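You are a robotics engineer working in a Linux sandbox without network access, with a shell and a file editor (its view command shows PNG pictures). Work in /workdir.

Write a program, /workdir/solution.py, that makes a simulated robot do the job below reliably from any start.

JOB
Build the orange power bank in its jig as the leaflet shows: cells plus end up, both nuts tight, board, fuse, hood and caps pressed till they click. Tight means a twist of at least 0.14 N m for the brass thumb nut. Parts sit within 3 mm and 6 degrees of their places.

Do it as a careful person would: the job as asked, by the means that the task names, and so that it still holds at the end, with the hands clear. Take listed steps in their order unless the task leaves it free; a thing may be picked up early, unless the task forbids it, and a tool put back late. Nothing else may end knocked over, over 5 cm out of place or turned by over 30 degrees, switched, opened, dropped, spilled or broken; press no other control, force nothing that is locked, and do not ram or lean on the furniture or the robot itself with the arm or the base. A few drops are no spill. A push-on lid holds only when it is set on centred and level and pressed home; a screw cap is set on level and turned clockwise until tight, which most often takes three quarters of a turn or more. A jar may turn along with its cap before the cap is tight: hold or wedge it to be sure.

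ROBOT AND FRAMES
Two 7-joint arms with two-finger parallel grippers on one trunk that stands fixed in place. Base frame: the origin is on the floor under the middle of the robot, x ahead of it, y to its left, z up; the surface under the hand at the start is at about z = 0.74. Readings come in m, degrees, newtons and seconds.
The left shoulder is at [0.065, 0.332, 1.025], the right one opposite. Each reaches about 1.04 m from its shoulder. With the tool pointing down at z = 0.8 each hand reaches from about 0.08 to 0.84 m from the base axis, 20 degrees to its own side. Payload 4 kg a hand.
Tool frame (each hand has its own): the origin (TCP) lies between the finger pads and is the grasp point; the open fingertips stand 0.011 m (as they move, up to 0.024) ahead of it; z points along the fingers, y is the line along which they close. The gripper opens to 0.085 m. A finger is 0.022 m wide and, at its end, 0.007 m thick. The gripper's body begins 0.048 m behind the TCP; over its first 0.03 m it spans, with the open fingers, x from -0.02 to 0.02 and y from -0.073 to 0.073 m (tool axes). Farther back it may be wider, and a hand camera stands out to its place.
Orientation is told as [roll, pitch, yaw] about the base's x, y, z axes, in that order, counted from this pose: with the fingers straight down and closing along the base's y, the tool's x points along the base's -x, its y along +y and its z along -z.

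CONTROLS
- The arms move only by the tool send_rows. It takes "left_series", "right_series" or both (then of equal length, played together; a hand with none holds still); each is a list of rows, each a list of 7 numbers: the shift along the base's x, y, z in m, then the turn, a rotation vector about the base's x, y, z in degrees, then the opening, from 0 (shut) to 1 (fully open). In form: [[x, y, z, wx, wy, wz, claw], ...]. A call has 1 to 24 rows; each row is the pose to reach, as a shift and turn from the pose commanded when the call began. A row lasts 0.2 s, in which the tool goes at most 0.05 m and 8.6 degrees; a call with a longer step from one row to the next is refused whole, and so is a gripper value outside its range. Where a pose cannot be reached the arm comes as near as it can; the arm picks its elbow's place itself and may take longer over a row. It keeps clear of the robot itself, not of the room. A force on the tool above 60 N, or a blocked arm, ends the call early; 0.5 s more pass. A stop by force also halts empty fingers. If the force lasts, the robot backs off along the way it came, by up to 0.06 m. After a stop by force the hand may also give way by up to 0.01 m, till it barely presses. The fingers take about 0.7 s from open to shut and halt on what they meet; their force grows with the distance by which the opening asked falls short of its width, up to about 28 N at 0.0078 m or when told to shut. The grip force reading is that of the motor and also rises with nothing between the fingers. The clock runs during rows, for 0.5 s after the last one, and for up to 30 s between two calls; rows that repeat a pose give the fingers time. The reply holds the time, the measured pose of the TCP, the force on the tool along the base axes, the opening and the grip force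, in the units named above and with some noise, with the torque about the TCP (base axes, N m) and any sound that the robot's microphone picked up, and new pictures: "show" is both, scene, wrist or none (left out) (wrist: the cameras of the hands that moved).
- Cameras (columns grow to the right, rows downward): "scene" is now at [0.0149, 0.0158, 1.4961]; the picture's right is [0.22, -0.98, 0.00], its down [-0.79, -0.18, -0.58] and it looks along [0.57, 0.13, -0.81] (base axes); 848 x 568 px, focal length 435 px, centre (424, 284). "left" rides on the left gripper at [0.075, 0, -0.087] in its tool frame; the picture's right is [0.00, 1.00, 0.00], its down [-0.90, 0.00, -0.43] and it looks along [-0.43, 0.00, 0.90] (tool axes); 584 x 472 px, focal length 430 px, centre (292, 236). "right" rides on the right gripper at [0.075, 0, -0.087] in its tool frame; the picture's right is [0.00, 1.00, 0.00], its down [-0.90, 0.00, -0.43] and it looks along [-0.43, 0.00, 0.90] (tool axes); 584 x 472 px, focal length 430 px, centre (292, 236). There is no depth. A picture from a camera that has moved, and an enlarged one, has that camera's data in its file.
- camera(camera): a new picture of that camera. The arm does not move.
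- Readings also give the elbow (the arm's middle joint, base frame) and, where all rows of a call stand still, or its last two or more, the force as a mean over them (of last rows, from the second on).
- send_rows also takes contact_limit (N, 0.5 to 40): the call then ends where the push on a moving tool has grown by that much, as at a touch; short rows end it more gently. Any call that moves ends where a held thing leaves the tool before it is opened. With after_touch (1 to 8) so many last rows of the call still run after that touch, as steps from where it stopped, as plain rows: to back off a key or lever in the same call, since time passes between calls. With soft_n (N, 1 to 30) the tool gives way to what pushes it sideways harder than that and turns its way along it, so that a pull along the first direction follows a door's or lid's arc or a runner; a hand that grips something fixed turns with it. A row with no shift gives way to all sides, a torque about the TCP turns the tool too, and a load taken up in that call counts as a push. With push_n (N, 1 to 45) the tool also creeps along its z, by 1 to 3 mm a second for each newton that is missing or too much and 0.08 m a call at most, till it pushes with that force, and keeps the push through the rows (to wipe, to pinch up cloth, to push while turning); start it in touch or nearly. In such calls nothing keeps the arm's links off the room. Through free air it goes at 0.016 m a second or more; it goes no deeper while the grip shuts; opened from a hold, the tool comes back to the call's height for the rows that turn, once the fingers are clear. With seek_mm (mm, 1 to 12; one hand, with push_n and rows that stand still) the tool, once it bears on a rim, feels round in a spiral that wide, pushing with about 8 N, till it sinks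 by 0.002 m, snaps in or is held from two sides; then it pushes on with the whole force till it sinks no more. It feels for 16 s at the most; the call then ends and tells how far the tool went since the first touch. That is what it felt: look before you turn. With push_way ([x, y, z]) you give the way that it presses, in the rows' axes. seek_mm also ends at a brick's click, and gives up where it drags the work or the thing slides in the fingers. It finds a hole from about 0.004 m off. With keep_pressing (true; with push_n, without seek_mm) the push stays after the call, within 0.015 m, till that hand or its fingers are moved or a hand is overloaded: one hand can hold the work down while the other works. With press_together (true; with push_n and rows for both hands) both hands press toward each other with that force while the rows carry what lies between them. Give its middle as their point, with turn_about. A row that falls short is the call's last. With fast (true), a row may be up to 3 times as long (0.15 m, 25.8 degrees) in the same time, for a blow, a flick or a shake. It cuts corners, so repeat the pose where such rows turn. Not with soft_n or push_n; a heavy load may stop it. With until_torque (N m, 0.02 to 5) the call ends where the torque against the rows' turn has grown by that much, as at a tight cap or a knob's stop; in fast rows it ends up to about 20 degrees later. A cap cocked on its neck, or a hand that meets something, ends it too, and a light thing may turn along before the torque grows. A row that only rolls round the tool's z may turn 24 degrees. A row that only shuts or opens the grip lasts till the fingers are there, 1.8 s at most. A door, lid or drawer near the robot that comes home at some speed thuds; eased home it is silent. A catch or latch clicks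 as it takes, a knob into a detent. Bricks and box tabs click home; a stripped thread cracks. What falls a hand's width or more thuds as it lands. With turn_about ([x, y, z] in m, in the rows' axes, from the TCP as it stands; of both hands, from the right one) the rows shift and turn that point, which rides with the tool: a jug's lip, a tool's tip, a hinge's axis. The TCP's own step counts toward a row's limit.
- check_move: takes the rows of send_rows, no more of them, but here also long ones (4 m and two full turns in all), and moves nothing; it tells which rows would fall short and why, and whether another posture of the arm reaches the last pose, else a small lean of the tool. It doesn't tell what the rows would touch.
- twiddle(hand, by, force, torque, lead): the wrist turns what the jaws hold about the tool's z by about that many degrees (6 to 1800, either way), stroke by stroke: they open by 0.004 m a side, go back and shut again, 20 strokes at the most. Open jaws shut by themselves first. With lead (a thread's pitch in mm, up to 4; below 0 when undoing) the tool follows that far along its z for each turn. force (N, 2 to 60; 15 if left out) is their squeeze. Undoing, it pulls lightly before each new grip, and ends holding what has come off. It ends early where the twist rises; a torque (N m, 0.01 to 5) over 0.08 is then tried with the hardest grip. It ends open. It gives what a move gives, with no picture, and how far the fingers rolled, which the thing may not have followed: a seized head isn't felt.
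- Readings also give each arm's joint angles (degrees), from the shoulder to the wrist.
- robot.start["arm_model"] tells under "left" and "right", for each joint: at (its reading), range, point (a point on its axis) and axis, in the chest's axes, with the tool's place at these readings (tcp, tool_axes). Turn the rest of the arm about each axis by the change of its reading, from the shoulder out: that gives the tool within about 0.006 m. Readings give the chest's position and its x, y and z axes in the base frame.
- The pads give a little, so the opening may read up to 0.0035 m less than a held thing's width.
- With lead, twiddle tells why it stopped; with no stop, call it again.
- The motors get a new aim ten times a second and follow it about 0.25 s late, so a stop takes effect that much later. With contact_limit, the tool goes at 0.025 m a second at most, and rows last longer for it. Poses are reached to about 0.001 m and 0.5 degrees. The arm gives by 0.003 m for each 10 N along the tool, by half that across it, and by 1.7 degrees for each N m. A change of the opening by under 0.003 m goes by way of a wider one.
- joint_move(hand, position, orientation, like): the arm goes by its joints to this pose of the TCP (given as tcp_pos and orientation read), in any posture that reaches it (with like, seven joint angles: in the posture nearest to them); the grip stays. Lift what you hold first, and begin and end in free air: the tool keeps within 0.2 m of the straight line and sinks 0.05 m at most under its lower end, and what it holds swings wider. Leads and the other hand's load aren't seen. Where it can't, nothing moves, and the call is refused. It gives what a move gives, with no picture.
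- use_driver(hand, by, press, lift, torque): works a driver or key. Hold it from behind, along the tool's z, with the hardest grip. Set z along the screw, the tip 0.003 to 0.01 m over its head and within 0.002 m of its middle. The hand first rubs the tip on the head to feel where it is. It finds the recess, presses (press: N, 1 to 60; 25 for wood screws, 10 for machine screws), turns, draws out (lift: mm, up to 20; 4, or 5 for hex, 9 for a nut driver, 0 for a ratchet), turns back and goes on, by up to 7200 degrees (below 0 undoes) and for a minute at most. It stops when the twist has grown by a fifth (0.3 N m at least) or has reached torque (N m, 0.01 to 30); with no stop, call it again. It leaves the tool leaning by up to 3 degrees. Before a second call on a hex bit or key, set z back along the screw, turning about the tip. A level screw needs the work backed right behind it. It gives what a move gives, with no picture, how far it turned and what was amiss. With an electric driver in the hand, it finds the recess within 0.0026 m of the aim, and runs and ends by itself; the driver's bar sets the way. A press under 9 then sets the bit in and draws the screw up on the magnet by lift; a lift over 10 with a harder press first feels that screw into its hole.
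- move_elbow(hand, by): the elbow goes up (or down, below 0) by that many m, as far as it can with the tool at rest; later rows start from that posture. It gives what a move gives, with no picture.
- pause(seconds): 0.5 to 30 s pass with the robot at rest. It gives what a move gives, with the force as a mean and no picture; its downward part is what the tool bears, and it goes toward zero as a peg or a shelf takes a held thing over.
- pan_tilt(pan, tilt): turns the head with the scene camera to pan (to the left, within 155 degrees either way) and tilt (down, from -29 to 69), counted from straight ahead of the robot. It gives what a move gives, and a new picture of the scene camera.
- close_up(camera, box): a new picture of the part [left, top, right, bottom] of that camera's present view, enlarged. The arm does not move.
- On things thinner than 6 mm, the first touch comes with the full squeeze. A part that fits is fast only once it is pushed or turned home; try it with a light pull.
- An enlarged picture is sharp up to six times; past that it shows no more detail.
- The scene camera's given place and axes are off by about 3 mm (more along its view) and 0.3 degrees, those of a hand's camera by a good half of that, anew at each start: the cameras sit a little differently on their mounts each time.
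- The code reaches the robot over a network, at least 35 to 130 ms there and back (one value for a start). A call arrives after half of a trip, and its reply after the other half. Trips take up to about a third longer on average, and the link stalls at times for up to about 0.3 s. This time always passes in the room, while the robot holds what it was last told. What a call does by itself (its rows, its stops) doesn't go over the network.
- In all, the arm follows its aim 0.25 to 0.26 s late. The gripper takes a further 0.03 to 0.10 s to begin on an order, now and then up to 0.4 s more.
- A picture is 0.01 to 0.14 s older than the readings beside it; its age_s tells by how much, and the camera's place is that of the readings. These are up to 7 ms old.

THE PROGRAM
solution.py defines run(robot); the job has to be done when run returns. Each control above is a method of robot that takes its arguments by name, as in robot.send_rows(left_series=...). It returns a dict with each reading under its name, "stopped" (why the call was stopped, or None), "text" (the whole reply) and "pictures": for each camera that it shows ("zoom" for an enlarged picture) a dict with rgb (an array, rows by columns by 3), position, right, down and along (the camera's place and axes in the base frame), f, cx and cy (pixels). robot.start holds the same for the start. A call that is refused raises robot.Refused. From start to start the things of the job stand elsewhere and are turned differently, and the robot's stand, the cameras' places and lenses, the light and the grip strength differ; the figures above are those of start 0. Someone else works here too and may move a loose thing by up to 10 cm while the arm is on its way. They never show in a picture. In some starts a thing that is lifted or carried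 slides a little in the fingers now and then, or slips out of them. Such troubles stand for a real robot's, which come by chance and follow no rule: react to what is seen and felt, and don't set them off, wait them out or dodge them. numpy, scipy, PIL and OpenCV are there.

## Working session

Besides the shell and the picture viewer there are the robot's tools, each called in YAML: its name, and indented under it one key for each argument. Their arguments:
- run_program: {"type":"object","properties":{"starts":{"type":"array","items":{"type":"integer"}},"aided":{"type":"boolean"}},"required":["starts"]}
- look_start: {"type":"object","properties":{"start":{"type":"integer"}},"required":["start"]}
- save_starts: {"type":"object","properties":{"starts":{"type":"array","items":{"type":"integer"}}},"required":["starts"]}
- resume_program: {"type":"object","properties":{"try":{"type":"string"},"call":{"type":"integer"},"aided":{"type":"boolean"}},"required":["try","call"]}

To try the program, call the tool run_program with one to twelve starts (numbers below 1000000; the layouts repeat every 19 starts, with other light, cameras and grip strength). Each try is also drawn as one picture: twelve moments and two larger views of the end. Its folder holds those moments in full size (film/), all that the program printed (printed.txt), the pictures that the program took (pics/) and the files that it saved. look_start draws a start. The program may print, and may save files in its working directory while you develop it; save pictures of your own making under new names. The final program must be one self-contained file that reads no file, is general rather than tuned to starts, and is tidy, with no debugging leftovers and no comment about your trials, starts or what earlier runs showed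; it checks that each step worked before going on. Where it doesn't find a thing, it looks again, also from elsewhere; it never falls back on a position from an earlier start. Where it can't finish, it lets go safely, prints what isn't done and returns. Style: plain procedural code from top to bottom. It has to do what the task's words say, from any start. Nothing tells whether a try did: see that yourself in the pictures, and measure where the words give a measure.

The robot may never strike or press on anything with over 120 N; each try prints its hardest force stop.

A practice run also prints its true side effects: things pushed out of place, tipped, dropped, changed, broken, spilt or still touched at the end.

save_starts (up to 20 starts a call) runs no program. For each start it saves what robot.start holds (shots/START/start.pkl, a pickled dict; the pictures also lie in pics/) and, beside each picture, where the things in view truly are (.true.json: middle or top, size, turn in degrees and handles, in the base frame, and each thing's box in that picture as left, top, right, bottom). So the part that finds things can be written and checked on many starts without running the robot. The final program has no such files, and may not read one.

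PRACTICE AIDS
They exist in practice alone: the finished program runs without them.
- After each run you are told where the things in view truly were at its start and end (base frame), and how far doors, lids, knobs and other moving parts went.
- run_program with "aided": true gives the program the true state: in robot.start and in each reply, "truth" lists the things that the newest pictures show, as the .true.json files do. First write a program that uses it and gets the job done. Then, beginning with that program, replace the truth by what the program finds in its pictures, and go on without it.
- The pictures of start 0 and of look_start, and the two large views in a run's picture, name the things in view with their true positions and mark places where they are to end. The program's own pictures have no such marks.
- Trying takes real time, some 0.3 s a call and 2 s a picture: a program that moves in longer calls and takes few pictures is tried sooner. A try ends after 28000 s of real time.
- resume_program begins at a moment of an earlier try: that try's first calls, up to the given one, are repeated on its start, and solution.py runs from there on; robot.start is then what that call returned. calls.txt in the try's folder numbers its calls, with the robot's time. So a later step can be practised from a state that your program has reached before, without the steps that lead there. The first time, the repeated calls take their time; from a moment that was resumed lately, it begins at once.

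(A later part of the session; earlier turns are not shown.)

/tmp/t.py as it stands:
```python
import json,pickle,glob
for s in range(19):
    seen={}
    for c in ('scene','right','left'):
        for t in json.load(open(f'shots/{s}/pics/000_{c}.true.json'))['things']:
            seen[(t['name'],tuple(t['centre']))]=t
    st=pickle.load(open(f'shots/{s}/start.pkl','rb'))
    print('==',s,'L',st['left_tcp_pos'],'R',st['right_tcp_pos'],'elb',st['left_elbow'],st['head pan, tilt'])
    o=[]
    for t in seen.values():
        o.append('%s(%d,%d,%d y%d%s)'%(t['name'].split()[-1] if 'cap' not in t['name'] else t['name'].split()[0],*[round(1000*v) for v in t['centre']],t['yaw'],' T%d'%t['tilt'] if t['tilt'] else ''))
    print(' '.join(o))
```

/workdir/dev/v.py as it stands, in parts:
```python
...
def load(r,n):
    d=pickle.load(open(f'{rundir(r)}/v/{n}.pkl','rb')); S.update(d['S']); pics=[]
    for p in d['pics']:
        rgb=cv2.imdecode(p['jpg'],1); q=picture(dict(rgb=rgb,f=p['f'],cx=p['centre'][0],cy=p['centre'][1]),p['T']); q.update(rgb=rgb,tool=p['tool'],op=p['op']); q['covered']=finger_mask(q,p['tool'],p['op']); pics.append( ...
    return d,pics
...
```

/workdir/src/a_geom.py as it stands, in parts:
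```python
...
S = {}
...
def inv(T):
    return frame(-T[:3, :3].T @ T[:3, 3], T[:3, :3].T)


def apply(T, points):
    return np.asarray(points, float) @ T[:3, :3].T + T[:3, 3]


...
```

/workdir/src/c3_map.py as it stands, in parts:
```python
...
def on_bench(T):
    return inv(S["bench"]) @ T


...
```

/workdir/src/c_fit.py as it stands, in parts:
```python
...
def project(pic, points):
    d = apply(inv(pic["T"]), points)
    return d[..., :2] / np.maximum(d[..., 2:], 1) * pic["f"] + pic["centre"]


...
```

```bash
cd /workdir; cat src/i_job.py src/z_dev.py; cat dev/lg.sh dev/v.py dev/ed.py
```

```text
from h_handle import *  #dev
# ---------------------------------------------------------------- fitting the parts

# The leaflet's steps: each part, and where in the jig its bottom is when the fingers let go of it.
# The first nut comes up twice, since the second one draws the plate further down.
STEPS = ([("cell", (*p, 28)) for p in POCKETS] + [("spacer", (0, 0, 62)), ("plate", (0, 0, 73))]
         + [("nut", (*p, 80)) for p in STUDS + STUDS[:1]] + [("board", (0, 0, 83)), ("fuse", (0, 11, 89.5)), ("hood", (0, 0, 42))]
         + [("black cap", (*p, 105.5)) for p in PORTS] + [("blue cap", (0, -8, 105.5))])
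# How far above that height a part first meets something if it is off its place, and how far it sinks afterwards.
ENTRY = {"cell": 20, "spacer": 20.5, "plate": 9.5, "nut": 2.5, "board": 5.5, "fuse": 4.5, "hood": 60,
         "black cap": 4, "blue cap": 4}
SINKS = {"cell": 20, "nut": 5.4}
# The parts that click, and the spot on each where a finger may press.
CLICKS = {"board": (0, 11, 6.5), "fuse": (0, 0, 11.5), "hood": (0, 12, 63), "black cap": (0, 0, 7.4), "blue cap": (0, 0, 7.5)}
STROKE = 42
TIGHT = 0.15
PROBES = [(0, 0), (1, 0), (-1, 0), (0, 0.9), (0, -0.9), (2, 0), (-2, 0), (1.2, 1), (-1.2, -1), (1.2, -1), (-1.2, 1)]


def push_home(kind, tool, start, insist):
    """Lowers the part from the start height. Returns whether it went home, and the height reached."""
    align("left", shifted(tool, start * UP), 0.45)
    if start > 30:
        feel("left", shifted(tool, 9 * UP), 5)
        feel("left", frame([*tool[:2, 3], tcp("left")[2, 3]], tool[:3, :3]), 5)
    S["clicked"] = False
    for limit in (4, 11, 19) if kind in CLICKS else (4, 9):
        feel("left", shifted(tool, -UP * (0 if kind == "cell" else 2.5 + 0.3 * limit)), limit)
        height = (tcp("left") - tool)[2, 3]
        dev_print(f"  push {limit}", (tcp("left") - tool)[:3, 3], S["reply"]["left_force"], S["clicked"])  #dev
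        if S["clicked"] if kind in CLICKS else height < min(ENTRY[kind] / 2, 2):
            return True, height
        if height > ENTRY[kind] - 0.7 and not insist:
            break
    return kind in CLICKS and height < 0.8, height


def hover_over(seat, maps):
    """Brings the held part over its seat. Returns the pose that it is to take there."""
    held = S["held"]["left"]
    P, _ = fitting_pose(held, [seat @ spin for spin in symmetries(held["kind"])], maps)
    travel("left", shifted(P @ inv(held["offset"]), (ENTRY[held["kind"]] + 20) * UP))
    return P


def insert(seat):
    """Puts the held part on its seat, feeling round if it lands on a rim. Returns the opening to let go with."""
    held, maps = S["held"]["left"], obstacle_maps()
    kind, entry = held["kind"], ENTRY[held["kind"]]
    P = hover_over(seat, maps)
    for probes in (PROBES[:1], PROBES):
        if probes is PROBES or not measure_held("left"):
            show_to_right_hand()
            P = hover_over(seat, maps)
            measure_held("left")
        P, release = fitting_pose(held, [P], maps)
        tool, start = P @ inv(held["offset"]), entry + 3.5
        sideways = np.c_[np.cross(tool[:3, 1], UP), tool[:3, 1]]
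        move("left", shifted(tool, (entry + 20) * UP), shifted(tool, (entry + 6) * UP))
        for i, probe in enumerate(probes):
            home, height = push_home(kind, shifted(tool, sideways @ probe), start, insist=probes is PROBES and i == 0)
            if home:
                return release
            start = min(height + 2.5, entry + 6)
            move("left", shifted(tcp("left"), 2.5 * UP))
        move("left", shifted(tcp("left"), (entry + 20 - height) * UP))
    raise Mishap(f"the {kind} does not go onto its place")


def press(kind, seat):
    """Presses on a part with the shut fingers until it clicks."""
    tools = [seat @ frame(CLICKS[kind]) @ spun(angle) @ frame([0, 0, fingertip(0)], DOWN) for angle in (0, 180)]
    tool = min(tools, key=lambda T: effort("left", T))
    travel("left", shifted(tool, 25 * UP), 0)
    align("left", shifted(tool, 12 * UP))
    for limit in (8, 16, 26):
        if not S["clicked"]:
            feel("left", shifted(tool, -UP * (2 + 0.3 * limit)), limit)
    move("left", shifted(tool, 25 * UP))


def stroke(nut, twist):
    """Turns the nut by a stroke that keeps the fingers off the pegs beside it. Tells whether it bore this twist."""
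    def roll_to(T, **options):
        return move("left", tcp("left"), tcp("left") @ spun(turn_between(tcp("left"), T) @ tcp("left")[:3, 2]), **options)

    roll_to(nut_tool(nut, STROKE), grip=26)
    move("left", nut_tool(nut, STROKE))
    stopped = roll_to(nut_tool(nut, -STROKE), grip=0, until_torque=twist)
    dev_print("  stroke", nut["strokes"], twist, f"{heading(-tcp('left')[:, 0]):.0f}", S["reply"]["left_ft_torque"], S["reply"]["left_force"], S["reply"]["left_grasp_force"], f"{opening('left'):.1f}", stopped) if stopped or nut["strokes"] % 6 == 0 or twist > 0.2 else 0  #dev
    if opening("left") < 16:
        forget(nut)
        move("left", grip=26)
        raise Mishap("the nut has left the stud")
    nut["strokes"] += 1
    return "torque" in (stopped or "")


def nut_tool(nut, angle):
    """The tool's pose on the nut, which sinks with every stroke."""
    height = SINKS["nut"] + max(1.4 - 0.23 * nut["strokes"], -1.5) + fingertip(19.6)
    return nut["T"] @ spun(180 + angle) @ frame([0, 0, height], DOWN)


def tighten(nut):
    """Runs the nut down until it bears more than the twist asked for, then twists it as hard as the fingers can."""
    swing_over("left", nut_tool(nut, -STROKE))
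    move("left", shifted(nut_tool(nut, 0), 20 * UP), grip=26)
    align("left", shifted(nut_tool(nut, 0), 16 * UP))
    if not approach("left", nut_tool(nut, 0)):
        raise Mishap("the fingers do not get round the nut")
    tight = any(stroke(nut, TIGHT) for _ in range(max(38 - nut["strokes"], 4)))
    stroke(nut, 1.5 * TIGHT)
    if not (tight and stroke(nut, TIGHT)):
        move("left", nut_tool(nut, 0), grip=26)
        tight = "rose to the torque" in note(S["robot"].twiddle(hand="left", by=30, force=28, torque=TIGHT))["text"]
    move("left", grip=26)
    move("left", shifted(tcp("left"), 30 * UP))
    if not tight:
        raise Mishap("the nut does not get tight")


def sits_right(kind, P):
    """Looks whether the part is at the pose where it is to end, and a cell with its plus end up."""
    shape = SHAPES[kind]
    X = apply(P, [0, 0, 64.5] if kind == "cell" else shape["middle"])
    pic = look_at("left", X, 210, shape["size"] + 20)
    T, share = fit(shape, P, [pic], (2.5, 1.5, 1, 0.7), (2, 2, 1, 3, 3, 3))
    dev_show("seated", kind, T, [pic], f"{share:.2f} {(apply(T @ inv(P), X) - X).round(1)} {turn_between(P, T).round(1)}")  #dev
    return share > 0.2 and norm(apply(T @ inv(P), X) - X) < 3.5 and (kind != "cell" or shows_plus(T, pic))


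def put_on(kind, seat):
    fetch(kind, seat)
    dev_drop(kind, seat)  #dev
    let_go("left", insert(seat))
    part = dict(kind=kind, T=shifted(seat, -SINKS.get(kind, 0) * UP), score=1, fixed=kind == "nut", strokes=0)
    S["things"].append(part)
    move("left", shifted(tcp("left"), 30 * UP))
    return part


def fit_part(kind, place):
    """Brings a part onto its place, makes it fast and checks that it is there."""
    seat = S["bench"] @ frame(place)
    there = [t for t in S["things"] if t["fixed"] and t["kind"] == kind and norm((t["T"] - seat)[:3, 3]) < 8]
    part = there[0] if there else put_on(kind, seat)
    if kind == "nut":
        tighten(part)
    if kind in CLICKS and not S["clicked"]:
        press(kind, seat)
    if not (S["clicked"] if kind in CLICKS else sits_right(kind, part["T"])):
        part["strokes"] = 0
        raise Mishap(f"the {kind} is not home")
    part["fixed"] = True


def attempt(step, *arguments):
    """Runs a step and tells whether it went through."""
    try:
        step(*arguments)
        return True
    except (Mishap, S["robot"].Refused) as trouble:
        print(f"Trouble: {trouble}.")
        return False


def empty_hands():
    for hand in list(S["held"]):
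        put_down(hand)


def start_up():
    swing("right", PARKED["right"])
    move("left", frame([330, 270, 1030], tcp("left")[:3, :3]))
    swing("left", PARKED["left"])
    find_jig()
    sweep()


def run(robot):
    robot = dev_start(robot)  #dev
    S.update({"robot": robot, "reply": robot.start, "grip": dict(left=OPEN, right=OPEN), "held": {}, "mount": {},
              "clicked": False, "things": [], "sweeps": 0, "mistaken": [], "places to check": [], "failed grips": []})
    steps = list(STEPS)
    if dev_resume(steps) or attempt(start_up):  #dev
#fin    if attempt(start_up):
        failures = 0
        while steps and failures < 8:
            dev_checkpoint(steps)  #dev
            if attempt(empty_hands) and attempt(fit_part, *steps[0]):
                steps, failures, S["failed grips"] = steps[1:], 0, []
            else:
                failures += 1
    for step, *arguments in ([empty_hands], [park, "right"], [park, "left"]) if S["things"] else ():
        attempt(step, *arguments)
    print("Not done: " + ", ".join(kind for kind, _ in dict.fromkeys(steps)) + "." if steps else "The power bank is built.")
    dev_end()  #dev


# ================================================================ development helpers
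import os, pickle, time, sys
cv2.setNumThreads(1)
np.set_printoptions(precision=1, suppress=True, linewidth=200)
DEV = dict(n=0, calls=0, log=None)
RESUME = None
STOP_AFTER = None
MAX_TIME = 2600
MAX_TROUBLES = 9


class Enough(Exception):
    pass


class Counting:
    def __init__(self, robot): self._r = robot
    def __getattr__(self, name):
        a = getattr(self._r, name)
        if name in ("start", "Refused"): return a
        def call(**kw):
            r = a(**kw); DEV["calls"] += 1; return r
        return call


def dev_start(robot):
    DEV.update(t0=time.time(), log=open("log.txt", "w"))
    os.makedirs("v", exist_ok=True)
    g = globals(); p = print
    def both(*a):
        p(f"[{S['reply']['time_s']:.0f}s]", *a); dev_print("!!", *a); DEV["troubles"] = DEV.get("troubles", 0) + 1
    g["print"] = both
    return Counting(robot)


def dev_print(*a):
    DEV["log"].write(f"{S['reply']['time_s']:.0f} #{DEV['calls']} " + " ".join(str(x) for x in a) + "\n"); DEV["log"].flush()


def dev_note(reply):
    extra = [l for l in reply["text"].split("\n") if not l.startswith(("time_s", "left_", "right_", "chest", "head pan")) and "joints allow" not in l and "changed by as much" not in l and "torque grew" not in l]
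    extra = [l for l in extra if not l.startswith(("stops so far", "hardest press")) and l.strip()]
    if extra: dev_print("  >", " | ".join(extra)[:300])
    if "bench" in S and S["mount"]:
        room = wall_gap(1000 * np.array(reply["left_elbow"]))
        if room < DEV.get("elbow", 130) - 5: DEV["elbow"] = room; dev_print(f"  elbow room {room:.0f}", reply["left_joint angles"])
    if reply["time_s"] > DEV.setdefault("start", reply["time_s"]) + MAX_TIME or DEV.get("troubles", 0) > MAX_TROUBLES:
        raise Enough


def dev_pic(hand, shot, pic):
    pic["jpg"] = cv2.imencode(".png", shot["rgb"])[1]; pic["tool"] = tcp(hand); pic["op"] = opening(hand)


def dev_pack(pics):
    return [{k: v for k, v in p.items() if k not in ("log", "masks", "covered")} for p in pics]


def dev_state():
    st = {k: v for k, v in S.items() if k not in ("robot", "reply", "dbg")}
    st["things"] = [{k: v for k, v in t.items() if k != "pics"} for t in S["things"]]
    st["reply"] = {k: v for k, v in S["reply"].items() if k != "pictures"}
    return st


def dev_show(what, kind, T, pics, text):
    DEV["n"] += 1
    L = on_bench(T)
    dev_print(f"  {what} v{DEV['n']}", kind, text, apply(L, SHAPES[kind]["middle"]), f"yaw {heading(L[:, 0]):.1f} tilt {tilt(L):.1f}")
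    pickle.dump(dict(what=what, items=[(kind, T)], pics=dev_pack(pics), S=dev_state()), open(f"v/{DEV['n']}.pkl", "wb"))


def dev_stock(pics):
    DEV["n"] += 1
    dev_print(f"stock v{DEV['n']}", "; ".join(f"{t['kind']} {apply(inv(S['bench']), middle_of(t)).round().astype(int)} {t['score']:.2f}" for t in loose() if t["kind"] != "cell"), "missing", {k: missing(k) for k in SHAPES if missing(k)})
    pickle.dump(dict(what="stock", items=[(t["kind"], t["T"]) for t in S["things"]], pics=dev_pack(pics), S=dev_state()), open(f"v/{DEV['n']}.pkl", "wb"))
    S["dbg"] = []


def dev_checkpoint(steps):
    dev_print("==== step", len(STEPS) - len(steps), steps[0][0], f"cpu {time.process_time():.0f}")
    pickle.dump((dev_state(), len(steps) - len(STEPS)), open(f"v/cp{DEV['calls']}.pkl", "wb"))
    if STOP_AFTER is not None and len(STEPS) - len(steps) > STOP_AFTER:
        raise Enough


def dev_resume(steps):
    if RESUME:
        st, n = pickle.load(open(RESUME, "rb")); st.pop("reply"); S.update(st); del steps[:-n if n <= 0 else 18 - n]
        S["robot"].start["pictures"] = {h: S["robot"].camera(camera=h)["pictures"][h] for h in OTHER}
        DEV["calls"] = int(RESUME.split("cp")[-1][:-4]) + 2
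    return bool(RESUME)


def dev_end():
    dev_print(f"end real {time.time() - DEV['t0']:.0f} cpu {time.process_time():.0f}")


real_run = run


def run(robot):
    try:
        real_run(robot)
    except Enough:
        print("Cut short."); dev_end()


DROPS = None


def dev_drop(kind, seat):
    """Scripted drop while carrying, to practise the recovery."""
    rng = DEV.setdefault("rng", np.random.default_rng(int(abs(S["bench"][0, 3]) * 1000)))
    key = (kind, tuple(seat[:3, 3].round()))
    if not DROPS or key in DEV.setdefault("dropped", set()): return
    DEV["dropped"].add(key)
    if rng.random() > DROPS.get(kind, 0): return
    A = aloft("left", tcp("left"), rng.uniform(20, 70))
    way = (seat - A)[:3, 3] * (1, 1, 0)
    B = shifted(A, way * rng.uniform(0, 0.8))
    move("left", A, B)
    held = S["held"].pop("left")
    move("left", shifted(B, 25 * unit(way)), grip=held["width"] + 8, step=9)
    S["places to check"].append(tcp("left")[:3, 3])
    DEV["troubles"] = DEV.get("troubles", 0) - 1
    raise Mishap(f"SCRIPTED drop of the {kind}")
#!/bin/bash
# lg.sh START [from step] [to step]: the log of the newest run
d=$(ls -d /workdir/runs/*_start$1 | tail -1); awk -v s="${2:-0}" -v e="${3:-99}" 'BEGIN{on=(s==0)} /==== step/{on=($5>=s && $5<=e)} on' $d/log.txt | grep -av "  > hardest press\|  stroke .* None$" | sed 's/ | hardest press[^|]*//; s/; the commanded pose is now the measured one//' | cut -c1-${W:-170}
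import sys,pickle,glob; sys.path[:0]=['/workdir/src','/workdir/dev']
from t import *
from i_job import *
def rundir(r):
    return r if '/' in r else sorted(glob.glob(f'/workdir/runs/*_start{r}' if '_' not in r else f'/workdir/runs/{r.replace("_","_start")}'))[-1]
def load(r,n):
    d=pickle.load(open(f'{rundir(r)}/v/{n}.pkl','rb')); S.update(d['S']); pics=[]
    for p in d['pics']:
        rgb=cv2.imdecode(p['jpg'],1); q=picture(dict(rgb=rgb,f=p['f'],cx=p['centre'][0],cy=p['centre'][1]),p['T']); q.update(rgb=rgb,tool=p['tool'],op=p['op']); q['covered']=finger_mask(q,p['tool'],p['op']); pics.append(q)
    return d,pics
if __name__=='__main__':
    ims=[]; a=sys.argv[1:]; raw_='raw' in a; a=[x for x in a if x!='raw']
    for x in a:
        r,ns=x.split(':')
        for n in ns.split(','):
            d,pics=load(r,n); ims+=[draw(p,[] if raw_ else d['items'],txt=f'{r} v{n} {d["what"]}') for p in pics]
    cols=4 if len(ims)>6 else 3 if len(ims)>4 else 2 if len(ims) in(2,4) else 3
    sheet(ims,cols=cols,scale=.66 if len(ims)>6 else .8 if len(ims)>2 else 1)
def sub(f,a,b,n=1):
    f='/workdir/src/'+f; s=open(f).read(); assert s.count(a)>=1,(f,a); assert n==0 or s.count(a)==n,(f,a,s.count(a)); open(f,'w').write(s.replace(a,b))
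def between(f,a,b,new):
    f='/workdir/src/'+f; s=open(f).read(); i=s.index(a); j=s.index(b,i+1) if b else len(s); open(f,'w').write(s[:i]+new+s[j:])
```

```bash
cd /workdir; ls runs | tail -14; W=200 dev/lg.sh 49 13 13 | head -90
```

```text
033_start45
033_start47
034_start49
034_start50
034_start51
034_start52
034_start53
034_start54
034_start55
034_start56
034_start58
034_start59
034_start64
034_start66
1067 #721 ==== step 13 board cpu 93
1080 #730   inspect v53 board 0.73 [-183.7   44.5   16.7] yaw 5.8 tilt 1.2
1080 #730 plan board direct 1.6 None
1080 #730 pick left board cost 1.6 lean 0 open 17
1091 #736   hover v54 board 0.79 [-183.6   44.7   17. ] yaw 5.7 tilt 0.0
1098 #742   got [ 0.1 -1.2  0.5] 7.4
1102 #744   > stopped in row 7 (left hand): the held thing left the tool
1102 #744 !! Trouble: the board slipped out of the left hand.
1102 #744 ==== step 13 board cpu 96
1122 #755 stock v55 hood [245 163  32] 0.86; black cap [ 105 -154    5] 0.60; blue cap [129 114   6] 0.59; fuse [218 -76   3] 0.49; black cap [354  21   6] 0.42; board [-162   56   25] 0.52 missing {}
1136 #764   inspect v56 board 0.54 [-161.8   54.7   25.7] yaw 142.1 tilt 12.5
1170 #780   allround v57 board 0.63 [-161.5   57.7   10.8] yaw -37.8 tilt 168.2
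1170 #780 plan board direct inf None
1170 #780 !! Trouble: there is no room to grip the board.
1170 #780 ==== step 13 board cpu 113
1194 #788   inspect v58 board 0.70 [-161.3   57.5   10.5] yaw -37.9 tilt 168.2
1228 #806   allround v59 board 0.66 [-161.3   57.6   10.5] yaw -37.8 tilt 169.2
1228 #806 plan board direct inf None
1228 #806 !! Trouble: there is no room to grip the board.
1228 #806 ==== step 13 board cpu 122
1244 #814   inspect v60 board 0.69 [-161.6   57.6   10.4] yaw -38.0 tilt 168.4
1278 #833   allround v61 board 0.67 [-161.3   57.6   10.5] yaw -37.9 tilt 170.4
1278 #833 plan board direct inf None
1278 #833 !! Trouble: there is no room to grip the board.
1278 #833 ==== step 13 board cpu 132
1294 #841   inspect v62 board 0.69 [-161.3   57.5   10.6] yaw -37.9 tilt 168.3
1329 #860   allround v63 board 0.66 [-161.3   57.7   10.6] yaw -37.8 tilt 168.5
1329 #860 plan board direct inf None
1329 #860 !! Trouble: there is no room to grip the board.
1329 #860 ==== step 13 board cpu 144
1346 #868   inspect v64 board 0.68 [-161.3   57.4   10.8] yaw -37.9 tilt 168.2
1381 #887   allround v65 board 0.65 [-161.4   57.5   10.7] yaw -37.9 tilt 170.2
1381 #887 plan board direct inf None
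1381 #887 !! Trouble: there is no room to grip the board.
1381 #887 ==== step 13 board cpu 155
1398 #895   inspect v66 board 0.69 [-161.3   57.5   10.9] yaw -37.9 tilt 168.2
1431 #913   allround v67 board 0.68 [-161.4   57.4   10.2] yaw -37.9 tilt 170.8
1431 #913 plan board direct inf None
1431 #913 !! Trouble: there is no room to grip the board.
1431 #913 ==== step 13 board cpu 166
1448 #921   inspect v68 board 0.70 [-161.4   57.5   10.4] yaw -37.9 tilt 168.5
1482 #940   allround v69 board 0.64 [-161.3   57.8   10.7] yaw -37.8 tilt 168.4
1482 #940 plan board direct inf None
1482 #940 !! Trouble: there is no room to grip the board.
1497 #942 !! Not done: board, fuse, hood, black cap, black cap, blue cap.
1497 #942 end real 2133 cpu 175
```

```bash
cd /workdir; for s in 49 50 51 52 53 54 55 56 58 59 64 66; do echo "== $s"; grep -a '!!' runs/034_start$s/log.txt | cut -c1-130; done; cat dev/p6.py
```

```text
== 49
1102 #744 !! Trouble: the board slipped out of the left hand.
1170 #780 !! Trouble: there is no room to grip the board.
1228 #806 !! Trouble: there is no room to grip the board.
1278 #833 !! Trouble: there is no room to grip the board.
1329 #860 !! Trouble: there is no room to grip the board.
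1381 #887 !! Trouble: there is no room to grip the board.
1431 #913 !! Trouble: there is no room to grip the board.
1482 #940 !! Trouble: there is no room to grip the board.
1497 #942 !! Not done: board, fuse, hood, black cap, black cap, blue cap.
== 50
1375 #900 !! The power bank is built.
== 51
1071 #703 !! Trouble: the nut does not get tight.
1233 #817 !! Trouble: the fingers did not get hold of the board.
1614 #1072 !! The power bank is built.
== 52
493 #290 !! Trouble: the cell slipped out of the left hand.
1710 #1071 !! The power bank is built.
== 53
1234 #811 !! Trouble: the fingers did not get hold of the fuse.
1566 #1006 !! Trouble: the black cap is not home.
1641 #1060 !! Trouble: the black cap is not home.
1670 #1079 !! Trouble: the black cap slipped out of the left hand.
1785 #1145 !! Trouble: the right arm finds no way.
1841 #1176 !! Trouble: the black cap slipped out of the left hand.
1956 #1249 !! Trouble: the black cap is not home.
2083 #1331 !! The power bank is built.
== 54
650 #432 !! Trouble: the fingers did not get hold of the plate.
1556 #1015 !! Trouble: the black cap slipped out of the left hand.
1610 #1050 !! Trouble: the black cap slipped out of the left hand.
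1747 #1138 !! The power bank is built.
== 55
644 #437 !! Trouble: the fingers did not get hold of the plate.
1473 #1001 !! The power bank is built.
== 56
1424 #923 !! The power bank is built.
== 58
1395 #940 !! The power bank is built.
== 59
719 #476 !! Trouble: the fingers did not get hold of the nut.
1264 #828 !! Trouble: the right arm finds no way.
1392 #910 !! Trouble: the left arm finds no way.
1589 #1046 !! Trouble: the black cap does not go onto its place.
1645 #1076 !! Trouble: the right arm finds no way.
1755 #1146 !! Trouble: the black cap is not home.
1846 #1203 !! Trouble: the black cap slipped out of the left hand.
2082 #1366 !! Trouble: the black cap does not go onto its place.
2186 #1429 !! Trouble: the black cap is not home.
2301 #1514 !! Trouble: the black cap is not home.
2303 #1515 !! Cut short.
== 64
1629 #1044 !! Trouble: the black cap is not home.
1736 #1119 !! Trouble: the black cap slipped out of the left hand.
1895 #1232 !! Trouble: no black cap was found.
2041 #1332 !! Trouble: no black cap was found.
2247 #1462 !! Trouble: no black cap was found.
2348 #1541 !! Trouble: no black cap was found.
2530 #1665 !! Trouble: no black cap was found.
2608 #1720 !! Cut short.
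== 66
293 #178 !! Trouble: the cell slipped out of the left hand.
1275 #852 !! Trouble: the fuse slipped out of the right hand.
1390 #930 !! Trouble: the fuse slipped out of the left hand.
1489 #986 !! Trouble: the fuse slipped out of the left hand.
1890 #1259 !! Trouble: the black cap is not home.
1934 #1297 !! Trouble: the black cap is not home.
1982 #1336 !! Trouble: the black cap is not home.
2030 #1374 !! Trouble: the black cap is not home.
2101 #1421 !! Trouble: the black cap slipped out of the left hand.
2287 #1570 !! Trouble: the black cap does not go onto its place.
2289 #1571 !! Cut short.
from v import *
keep=pickle.load(open('sv/caps.pkl','rb')); K='black cap'
SIDE=[19,20,21,22,24,25,26,27,29,30,38,39,40,41,42,43,47,48,51,52,53,54,62,63,64,65,66,67,68]
for i in range(int(sys.argv[1]),69,2):
    if 55<=i<=60: continue
    d,pics=load(*keep[i]); T=d['items'][0][1]; X=apply(T,SHAPES[K]['middle'])+[1,-1,1]; out=[]
    for r in RESTS[K]:
        k=RESTS[K]; RESTS[K]=[r]; out.append(settle(K,all_ways(K,X),pics,4,(8,8,8,20,20,20))); RESTS[K]=k
    P,s=settle(K,all_ways(K,X),pics,4,(8,8,8,20,20,20))
    ok=(tilt(P)>60)==(i in SIDE); up=max([s for P,s in out if tilt(P)<45]+[0]); sd=max([s for P,s in out if tilt(P)>=45]+[0])
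    print(f"{i}{'S' if i in SIDE else 'U'}{'' if ok else ' WRONG'} {s:.2f} u{up:.2f} s{sd:.2f}",end='; ')
```

```bash
cd /workdir/dev; python v.py 49:54,57,58
```

```text
(no output)
```

View /tmp/a.png

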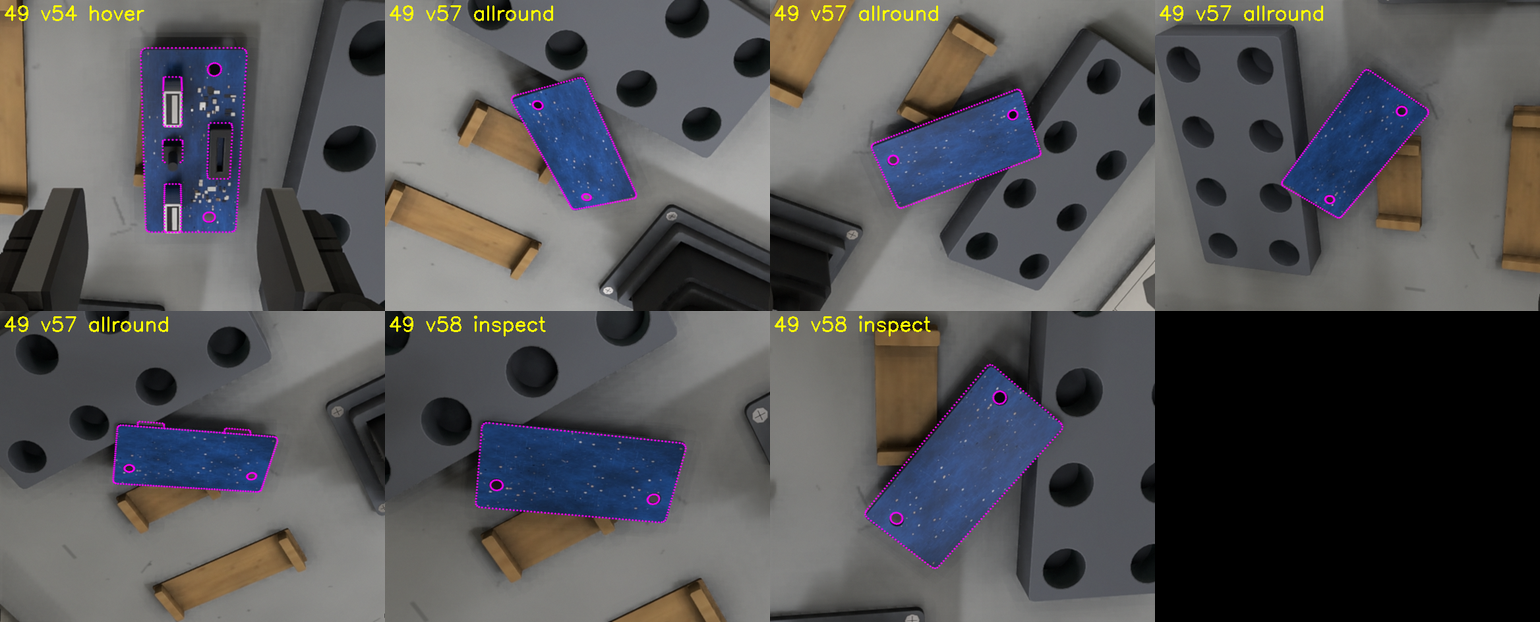

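```bash
cd /workdir; W=210 dev/lg.sh 66 14 14 | head -70; echo; grep -a -B3 -A1 'swing refused' runs/034_start59/log.txt runs/034_start53/log.txt | cut -d: -f2- | cut -c1-230 | head -50
```

```text
1188 #797 ==== step 14 fuse cpu 101
1200 #807   inspect v59 fuse 0.57 [14.8 86.8  2.9] yaw -22.8 tilt 83.9
1200 #807 plan fuse direct inf None
1200 #807 pick left fuse cost 1.1 lean 0 open 29
1211 #812   hover v60 fuse 0.74 [15.  86.8  2.8] yaw -21.7 tilt 90.0
1218 #819   got [0.6 0.4 0.5] 18.7
1242 #835   inspect v61 fuse 0.53 [ 131.  -130.7    2.3] yaw -51.4 tilt 96.7
1242 #835 plan fuse direct inf handover 7.2
1242 #835 pick right fuse cost 3.3 lean 0 open 29
1260 #841   hover v62 fuse 0.73 [ 131.  -130.7    2.8] yaw -52.0 tilt 90.0
1268 #849   got [ 0.1 -0.1  0.1] 18.9
1275 #852   > heard: thud | stopped (right hand): the held thing left the tool
1275 #852 !! Trouble: the fuse slipped out of the right hand.
1275 #852 ==== step 14 fuse cpu 111
1297 #865 stock v63 hood [104 134  30] 0.74; black cap [ 341 -102    6] 0.51; blue cap [283 -17   5] 0.45; black cap [211  12   5] 0.42 missing {'fuse': 1}
1354 #906 stock v64 hood [104 134  30] 0.74; black cap [ 341 -102    6] 0.51; blue cap [283 -17   5] 0.45; black cap [211  12   5] 0.42; fuse [  78 -253    3] 0.33 missing {}
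1368 #915   inspect v65 fuse 0.60 [  76.9 -252.5    2.8] yaw 122.1 tilt 102.0
1368 #915 plan fuse direct inf None
1368 #915 pick left fuse cost 2.2 lean 10 open 29
1378 #920   hover v66 fuse 0.63 [  76.6 -252.5    2.8] yaw 123.5 tilt 90.0
1385 #928   got [ 1.   0.7 -0.2] 18.8
1390 #930   > heard: thud
1390 #930 !! Trouble: the fuse slipped out of the left hand.
1390 #930 ==== step 14 fuse cpu 126
1410 #940 stock v67 hood [104 134  30] 0.74; black cap [ 341 -102    6] 0.51; blue cap [283 -17   5] 0.45; black cap [211  12   5] 0.42; fuse [ 166 -105    3] 0.43 missing {}
1422 #949   inspect v68 fuse 0.55 [ 165.3 -105.9    2.6] yaw -47.7 tilt 88.1
1422 #949 plan fuse direct inf handover 7.3
1422 #949 pick right fuse cost 3.0 lean 0 open 29
1441 #955   hover v69 fuse 0.72 [ 165.4 -105.8    2.8] yaw -49.2 tilt 90.0
1448 #962   got [ 0.5 -0.1 -0.6] 18.7
1464 #971   held v70 fuse 0.73 [ 0.9 -0.1 -0.8][ 0.   3.7 -0.1] [ 233.3 -100.5  242. ] yaw -89.9 tilt 48.8
1485 #984   held v71 fuse 0.69 [ 1.7 -0.  -0. ][ 0.1 -3.1 -0.1] [ -2.6  10.4 114.6] yaw -179.9 tilt 3.0
1489 #986   > stopped (left hand): the held thing left the tool
1489 #986 !! Trouble: the fuse slipped out of the left hand.
1489 #986 ==== step 14 fuse cpu 136
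1513 #996 stock v72 hood [104 134  30] 0.74; black cap [ 341 -102    6] 0.51; blue cap [283 -17   5] 0.45; black cap [211  12   5] 0.42 missing {'fuse': 1}
1562 #1038 stock v73 hood [104 134  30] 0.74; black cap [ 341 -102    6] 0.51; blue cap [283 -17   5] 0.45; black cap [211  12   5] 0.42; fuse [ -73 -200    3] 0.37 missing {}
1577 #1047   inspect v74 fuse 0.56 [ -72.6 -200.2    1.4] yaw -102.0 tilt 94.0
1577 #1047 plan fuse direct inf None
1577 #1047 pick left fuse cost 3.1 lean 10 open 29
1587 #1052   hover v75 fuse 0.72 [ -72.6 -200.2    2.8] yaw -102.0 tilt 90.0
1594 #1059   got [0.9 0.  0.7] 18.8
1617 #1075   inspect v76 fuse 0.60 [ 130.1 -129.1    2.5] yaw -131.5 tilt 96.7
1617 #1075 plan fuse direct inf handover 7.8
1617 #1075 pick right fuse cost 3.2 lean 0 open 29
1633 #1081   hover v77 fuse 0.76 [ 129.9 -129.1    2.8] yaw -131.5 tilt 90.0
1640 #1089   got [-0.9 -0.7  0. ] 18.8
1652 #1097   held v78 fuse 0.66 [ 0.5  0.  -0.2][ 0.1 -4.   0. ] [232.8 -99.9 243.6] yaw -115.1 tilt 69.1
1673 #1113   held v79 fuse 0.68 [ 0.3  0.  -0. ][ 0.1 -3.4 -0.1] [  1.4  10.9 115.4] yaw -179.9 tilt 3.4
1679 #1119   push 4 [-0.3  0.1  1. ] [0.4, -1.2, 1.5] False
1680 #1120   push 11 [0.5 0.2 0.2] [-0.5, -1.2, 10.3] False
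1682 #1121   > heard: snap
1682 #1121   push 19 [ 1.6  0.2 -5.5] [-1.8, 0.0, 16.0] True

runs/034_start59/log.txt-1227 #810 pick right fuse cost 2.9 lean 0 open 29
runs/034_start59/log.txt-1244 #816   hover v61 fuse 0.62 [342.1 -82.8   2.8] yaw 138.7 tilt 90.0
runs/034_start59/log.txt-1252 #824   got [ 0.3 -0.2 -0.4] 18.8
1256 #826   swing refused right 0 [21.9, 29.4, -3.2, 88.4, 1.7, 62.2, 113.6] [ 16.3  22.   -0.  108.7 -59.   52.3 -67. ] [ 502.2 -132.1  935.7] [440.    0.1 991.7]
1258 #827   swing refused right 1 [23.9, 26.6, -0.1, 83.1, 0.0, 70.3, 115.0] [ 16.3  22.   -0.  108.7 -59.   52.3 -67. ] [ 502.  -132.   985.7] [440.    0.1 991.7]
1264 #828   swing refused right 1 [-19.6, -5.0, 1.1, 116.4, 0.1, 68.6, 0.5] [ 16.3  22.   -0.  108.7 -59.   52.3 -67. ] [ 300.  -419.8 1019.3] [440.    0.1 991.7]
 the right arm finds no way.
--
runs/034_start59/log.txt-1368 #896 pick left hood cost 2.2 lean 20 open 68
runs/034_start59/log.txt-1378 #901   hover v67 hood 0.85 [155.2 134.8  31.5] yaw -176.1 tilt 0.0
runs/034_start59/log.txt-1386 #907   got [ 0.5  0.3 -0.1] 57.9
1390 #909   swing refused left 0 [14.1, 59.8, 1.2, 24.9, -19.7, 89.2, -108.3] [24.6 41.3  0.  62.7 18.2 84.8 62.3] [723.6  62.6 973.5] [590.  193.2 973.6]
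1392 #910   swing refused left 1 [13.9, 66.3, 1.2, 1.1, -20.5, 105.5, -114.2] [24.6 41.3  0.  62.7 18.2 84.8 62.3] [ 722.9   63.1 1023.3] [590.  193.2 973.6]
1392 #910   swing refused left 1 [13.9, 66.3, 1.2, 1.1, -20.5, 105.5, -114.2] [24.6 41.3  0.  62.7 18.2 84.8 62.3] [ 722.9   63.1 1023.3] [590.  193.2 973.6]
 the left arm finds no way.
--
runs/034_start59/log.txt-1610 #1062 pick right black cap cost 1.1 lean 0 open 22
runs/034_start59/log.txt-1629 #1068   hover v77 black cap 0.59 [ 130.6 -129.6    6. ] yaw 143.2 tilt 90.0
runs/034_start59/log.txt-1634 #1072   got [ 1.  -0.   0.5] 12.3
1638 #1074   swing refused right 0 [45.9, 39.1, -1.3, 69.0, 0.8, 71.3, 96.2] [ 15.7  22.1  -0.  109.2 -59.2  52.4 -66. ] [448.4  82.6 944.1] [440.   -4.5 988.7]
1639 #1075   swing refused right 1 [46.8, 37.3, 0.5, 63.1, -0.4, 79.2, 97.0] [ 15.7  22.1  -0.  109.2 -59.2  52.4 -66. ] [448.2  82.5 993.7] [440.   -4.5 988.7]
1645 #1076   swing refused right 1 [-19.4, -5.0, 1.5, 116.4, 0.0, 68.5, 1.0] [ 15.7  22.1  -0.  109.2 -59.2  52.4 -66. ] [ 300.4 -420.1 1019.6] [440.   -4.5 988.7]
 the right arm finds no way.
--
runs/034_start53/log.txt-1425 #922 pick left hood cost 3.6 lean 30 open 68
runs/034_start53/log.txt-1436 #927   hover v71 hood 0.88 [241.8 128.3  31.5] yaw 174.3 tilt 0.0
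runs/034_start53/log.txt-1442 #931   got [-0.3  0.7  0.8] 57.9
1446 #933   swing refused left 0 [21.7, 57.7, 1.2, 34.0, -30.2, 80.6, -102.4] [35.9 43.7  0.  62.6 23.9 92.2 51. ] [669.6 -70.2 972.6] [539.9 137.4 972.4]
1448 #934   swing refused left 1 [21.7, 58.5, 1.5, 23.1, -30.1, 89.4, -107.4] [35.9 43.7  0.  62.6 23.9 92.2 51. ] [ 669.6  -70.4 1022.7] [539.9 137.4 972.4]
runs/034_start53/log.txt-1460 #939   held v72 hood 0.88 [0.  0.  0.1][ 0.3 -0.2 -0.4] [ -1.4  -1.  153.3] yaw 0.1 tilt 0.4
--
runs/034_start53/log.txt-1750 #1130 pick right black cap cost 1.1 lean 0 open 22
runs/034_start53/log.txt-1767 #1136   hover v90 black cap 0.60 [ 139.  -114.2    6.1] yaw 149.3 tilt 90.0
runs/034_start53/log.txt-1773 #1141   got [-0.3 -0.4 -0.2] 12.1
1777 #1143   swing refused right 0 [42.2, 30.3, -3.6, 83.8, 1.5, 65.8, 103.8] [ 15.7  22.2  -0.  109.3 -59.3  52.3 -65.7] [413.9  22.4 951.3] [440.   -4.7 987.6]
1779 #1144   swing refused right 1 [43.5, 27.9, -1.6, 78.0, 0.3, 73.9, 104.7] [ 15.7  22.2  -0.  109.3 -59.3  52.3 -65.7] [ 413.8   22.8 1001.2] [440.   -4.7 987.6]
1785 #1145   swing refused right 1 [-18.2, -5.0, 2.6, 116.4, 0.1, 68.5, 0.9] [ 15.7  22.2  -0.  109.3 -59.3  52.3 -65.7] [ 299.9 -420.  1019.4] [440.   -4.7 987.6]
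 the right arm finds no way.
```

```bash
cd /workdir; W=190 dev/lg.sh 54 16 17 | head -60; echo; W=190 dev/lg.sh 64 16 17 | head -70
```

```text
1474 #961 ==== step 16 black cap cpu 129
1484 #970   inspect v74 black cap 0.75 [ 217.4 -128.5    5.5] yaw -155.8 tilt 1.1
1484 #970 plan black cap direct 0.6 None
1484 #970 pick left black cap cost 0.6 lean 0 open 22
1495 #975   hover v75 black cap 0.81 [ 217.5 -128.5    6. ] yaw -155.7 tilt 0.0
1502 #980   got [-0.2  0.1  1. ] 12.0
1509 #985   held v76 black cap 0.64 [ 0.3 -0.   0.1][-0.  5. -0.] [-25.6  -8.6 131.8] yaw -179.8 tilt 4.7
1515 #991   push 4 [-0.2  0.1  1.7] [-0.7, -0.3, 1.6] False
1516 #992   > heard: snap
1516 #992   push 11 [0.4 0.  0.6] [-0.8, 1.2, -0.1] True
1518 #994 ==== step 17 black cap cpu 131
1534 #1003   inspect v77 black cap 0.56 [310.8 -27.2   5. ] yaw -105.2 tilt 9.7
1534 #1003 plan black cap direct 1.2 None
1534 #1003 pick left black cap cost 1.2 lean 0 open 29
1543 #1008   hover v78 black cap 0.46 [310.5 -27.1   6. ] yaw -104.1 tilt 0.0
1548 #1012   got [-0.6  0.4  0.2] 18.8
1556 #1015   > heard: thud | stopped (left hand): the held thing left the tool
1556 #1015 !! Trouble: the black cap slipped out of the left hand.
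1556 #1015 ==== step 17 black cap cpu 136
1572 #1027 stock v79 blue cap [ 157 -102    6] 0.49; black cap [128 212   5] 0.51 missing {}
1591 #1038   inspect v80 black cap 0.60 [126.5 211.4   3.6] yaw 138.9 tilt 7.1
1591 #1038 plan black cap direct inf None
1591 #1038 pick left black cap cost 4.4 lean 20 open 24
1598 #1042   hover v81 black cap 0.53 [126.7 211.5   6. ] yaw 139.9 tilt 0.0
1604 #1047   got [-0.4 -1.  -0.1] 19.2
1610 #1050   > heard: thud | stopped (left hand): the held thing left the tool
1610 #1050 !! Trouble: the black cap slipped out of the left hand.
1610 #1050 ==== step 17 black cap cpu 143
1631 #1063 stock v82 blue cap [ 157 -102    6] 0.49; black cap [223 152   5] 0.51 missing {}
1647 #1072   inspect v83 black cap 0.77 [222.3 152.8   5.4] yaw 103.0 tilt 5.7
1647 #1072 plan black cap direct 3.2 None
1647 #1072 pick left black cap cost 3.2 lean 20 open 22
1657 #1077   hover v84 black cap 0.80 [222.2 152.6   6. ] yaw 102.2 tilt 0.0
1663 #1082   got [ 0.4 -1.8  0.4] 12.7
1674 #1088   held v85 black cap 0.40 [0.4 0.1 0.1][-0.   1.   0.1] [ 22.8  -6.6 133.1] yaw -180.0 tilt 1.0
1680 #1094   push 4 [0.3 0.1 2.1] [0.0, -0.3, 1.3] False
1681 #1095   push 11 [ 0.7 -0.5  0.6] [-1.9, 1.6, 8.5] False
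1682 #1096   > heard: snap
1682 #1096   push 19 [ 0.4 -0.3 -0.6] [-2.1, 2.1, 21.9] True

1497 #956 ==== step 16 black cap cpu 135
1508 #965   inspect v72 black cap 0.81 [197.9 -97.5   5.6] yaw -176.5 tilt 4.1
1508 #965 plan black cap direct 0.4 None
1508 #965 pick left black cap cost 0.4 lean 0 open 22
1516 #970   hover v73 black cap 0.83 [198.1 -97.4   6. ] yaw -176.4 tilt 0.0
1522 #975   got [ 0.   0.2 -1. ] 12.2
1528 #979   held v74 black cap 0.65 [-0.4  0.   0. ][-0.   1.3  0. ] [-22.7  -8.2 131.7] yaw -179.7 tilt 1.1
1531 #982   push 4 [ 0.3 -0.2  1.2] [-0.5, 0.4, 1.0] False
1533 #983   > heard: snap
1533 #983   push 11 [ 0.4 -0.2 -0.4] [0.5, -0.3, 0.0] True
1534 #985 ==== step 17 black cap cpu 137
1547 #995   inspect v75 black cap 0.56 [ 144.6 -165.2    3.9] yaw -162.6 tilt 1.5
1547 #995 plan black cap direct 0.6 None
1547 #995 pick left black cap cost 0.6 lean 0 open 22
1558 #1000   hover v76 black cap 0.60 [ 144.9 -164.8    6. ] yaw -162.5 tilt 0.0
1564 #1005   got [0.2 0.6 0. ] 11.4
1570 #1010   held v77 black cap 0.44 [0.3 0.  0. ][-0.  3.  0.] [ 23.6  -8.4 132.1] yaw 179.7 tilt 3.0
1574 #1014   push 4 [-0.   0.1  3.3] [-0.9, -0.4, 2.0] False
1598 #1024   held v78 black cap 0.36 [-1.4  0.1  2. ][-0.  -3.6 -0. ] [ 186.4 -139.2  223.7] yaw 0.2 tilt 0.6
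1611 #1030   held v79 black cap 0.38 [-0.1  0.   0. ][-0.   1.1  0. ] [ 24.   -7.9 130.1] yaw 0.0 tilt 0.9
1615 #1033   push 4 [ 0.6 -0.3  1. ] [0.5, -0.1, -0.5] False
1616 #1034   push 11 [ 0.9 -0.2  0.9] [-0.6, 0.9, 0.8] False
1618 #1035   push 19 [ 1.3 -0.3  0.6] [-2.0, 0.3, 14.1] False
1629 #1044 !! Trouble: the black cap is not home.
1629 #1044 ==== step 17 black cap cpu 143
1636 #1050   inspect v80 black cap 0.44 [ 24.1  -5.4 111.2] yaw 179.2 tilt 90.6
1636 #1050 plan black cap direct inf None
1636 #1050 pick left black cap cost 0.7 lean 0 open 29
1644 #1054   hover v81 black cap 0.64 [ 24.1  -5.5 111.3] yaw 179.2 tilt 90.0
1651 #1060   got [ 0.   0.5 -0. ] 18.7
1673 #1076   inspect v82 black cap 0.55 [ 130.7 -130.2    6.4] yaw 148.9 tilt 90.5
1673 #1076 plan black cap direct inf None
1673 #1076 pick left black cap cost 0.6 lean 0 open 29
1681 #1081   hover v83 black cap 0.66 [ 130.6 -130.1    6.1] yaw 148.9 tilt 90.0
1688 #1087   got [-0.7  0.4  0. ] 18.9
1714 #1103   inspect v84 black cap 0.57 [ 130.2 -129.4    4.1] yaw 178.8 tilt 6.1
1714 #1103 plan black cap direct 0.3 None
1714 #1103 pick left black cap cost 0.3 lean 0 open 22
1722 #1108   hover v85 black cap 0.46 [ 130.4 -130.     6. ] yaw 176.1 tilt 0.0
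1728 #1112   got [ 0.1 -0.5  0.6] 11.1
1734 #1117   held v86 black cap 0.48 [ 0.3 -0.   0. ][ 0.   2.3 -0. ] [ 22.7  -7.5 131.9] yaw -179.9 tilt 2.4
1736 #1119   > stopped in row 1 (left hand): the held thing left the tool
1736 #1119 !! Trouble: the black cap slipped out of the left hand.
1736 #1119 ==== step 17 black cap cpu 153
1753 #1131 stock v87 blue cap [327  20  13] 0.48 missing {'black cap': 1}
1799 #1168 stock v88 blue cap [327  20  13] 0.48 missing {'black cap': 1}
1853 #1208 stock v89 blue cap [327  20  13] 0.48; black cap [408 109   6] 0.19 missing {}
1870 #1217   inspect v90 black cap 0.03 [410.  110.3   9.7] yaw -163.5 tilt 82.6
1895 #1232 stock v91 blue cap [327  20  13] 0.48 missing {'black cap': 1}
1895 #1232 !! Trouble: no black cap was found.
1895 #1232 ==== step 17 black cap cpu 177
1948 #1271 stock v92 blue cap [327  20  13] 0.48; black cap [-238  166    6] 0.19 missing {}
1964 #1281   inspect v93 black cap 0.07 [-237.9  164.     2.5] yaw 89.9 tilt 21.3
1997 #1295 stock v94 blue cap [327  20  13] 0.48 missing {'black cap': 1}
2041 #1332 stock v95 blue cap [327  20  13] 0.48 missing {'black cap': 1}
2041 #1332 !! Trouble: no black cap was found.
2041 #1332 ==== step 17 black cap cpu 198
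2096 #1374 stock v96 blue cap [327  20  13] 0.48 missing {'black cap': 1}
2146 #1411 stock v97 blue cap [327  20  13] 0.48; black cap [-222  167    6] 0.15 missing {}
2162 #1420   inspect v98 black cap 0.03 [-222.9  164.2   -2. ] yaw 179.1 tilt 79.8
2198 #1436 stock v99 blue cap [327  20  13] 0.48; black cap [-253  102    6] 0.14 missing {}
2220 #1448   inspect v100 black cap 0.05 [-257.   100.   -12.9] yaw 90.2 tilt 3.1
2247 #1462 stock v101 blue cap [327  20  13] 0.48 missing {'black cap': 1}
2247 #1462 !! Trouble: no black cap was found.
2247 #1462 ==== step 17 black cap cpu 224
2294 #1501 stock v102 blue cap [327  20  13] 0.48 missing {'black cap': 1}
2348 #1541 stock v103 blue cap [327  20  13] 0.48 missing {'black cap': 1}
2348 #1541 !! Trouble: no black cap was found.
2348 #1541 ==== step 17 black cap cpu 239
2398 #1580 stock v104 blue cap [327  20  13] 0.48; black cap [-187  166    6] 0.13 missing {}
```

```bash
cd /workdir/dev; python v.py 64:86,87,80 54:77
```

```text
(no output)
```

View /tmp/a.png

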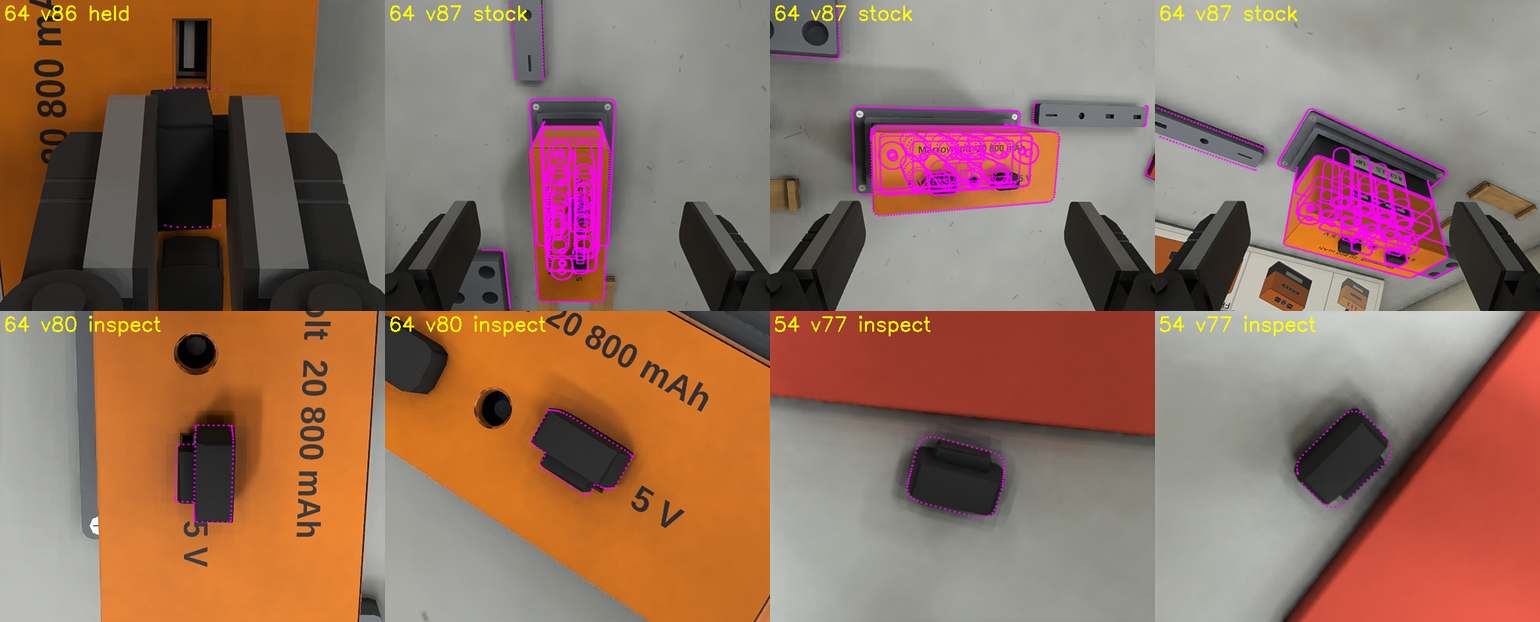

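```bash
cd /workdir/dev; python - <<'E'
from v import *
d,pics=load('64',87)
X=apply(S['bench'],[0,-8,108]); ims=[]
for p in pics:
    u,v=np.int32(project(p,X)); c=p['rgb'][max(v-80,0):v+80,max(u-110,0):u+110]; ims.append(cv2.resize(c,(550,400),interpolation=cv2.INTER_CUBIC))
cv2.imwrite('/tmp/a.png',np.hstack(ims)[...,::-1])
print(apply(inv(S['bench']),[582,231,849]))
print([(t['kind'],t['fixed'],on_bench(t['T'])[:3,3].round()) for t in S['things'] if 'cap' in t['kind']])
E
```

```text
[ 24.18  -7.81 109.4 ]
[('blue cap', False, array([327.,  20.,  11.])), ('black cap', True, array([-24.,  -8., 106.]))]
```

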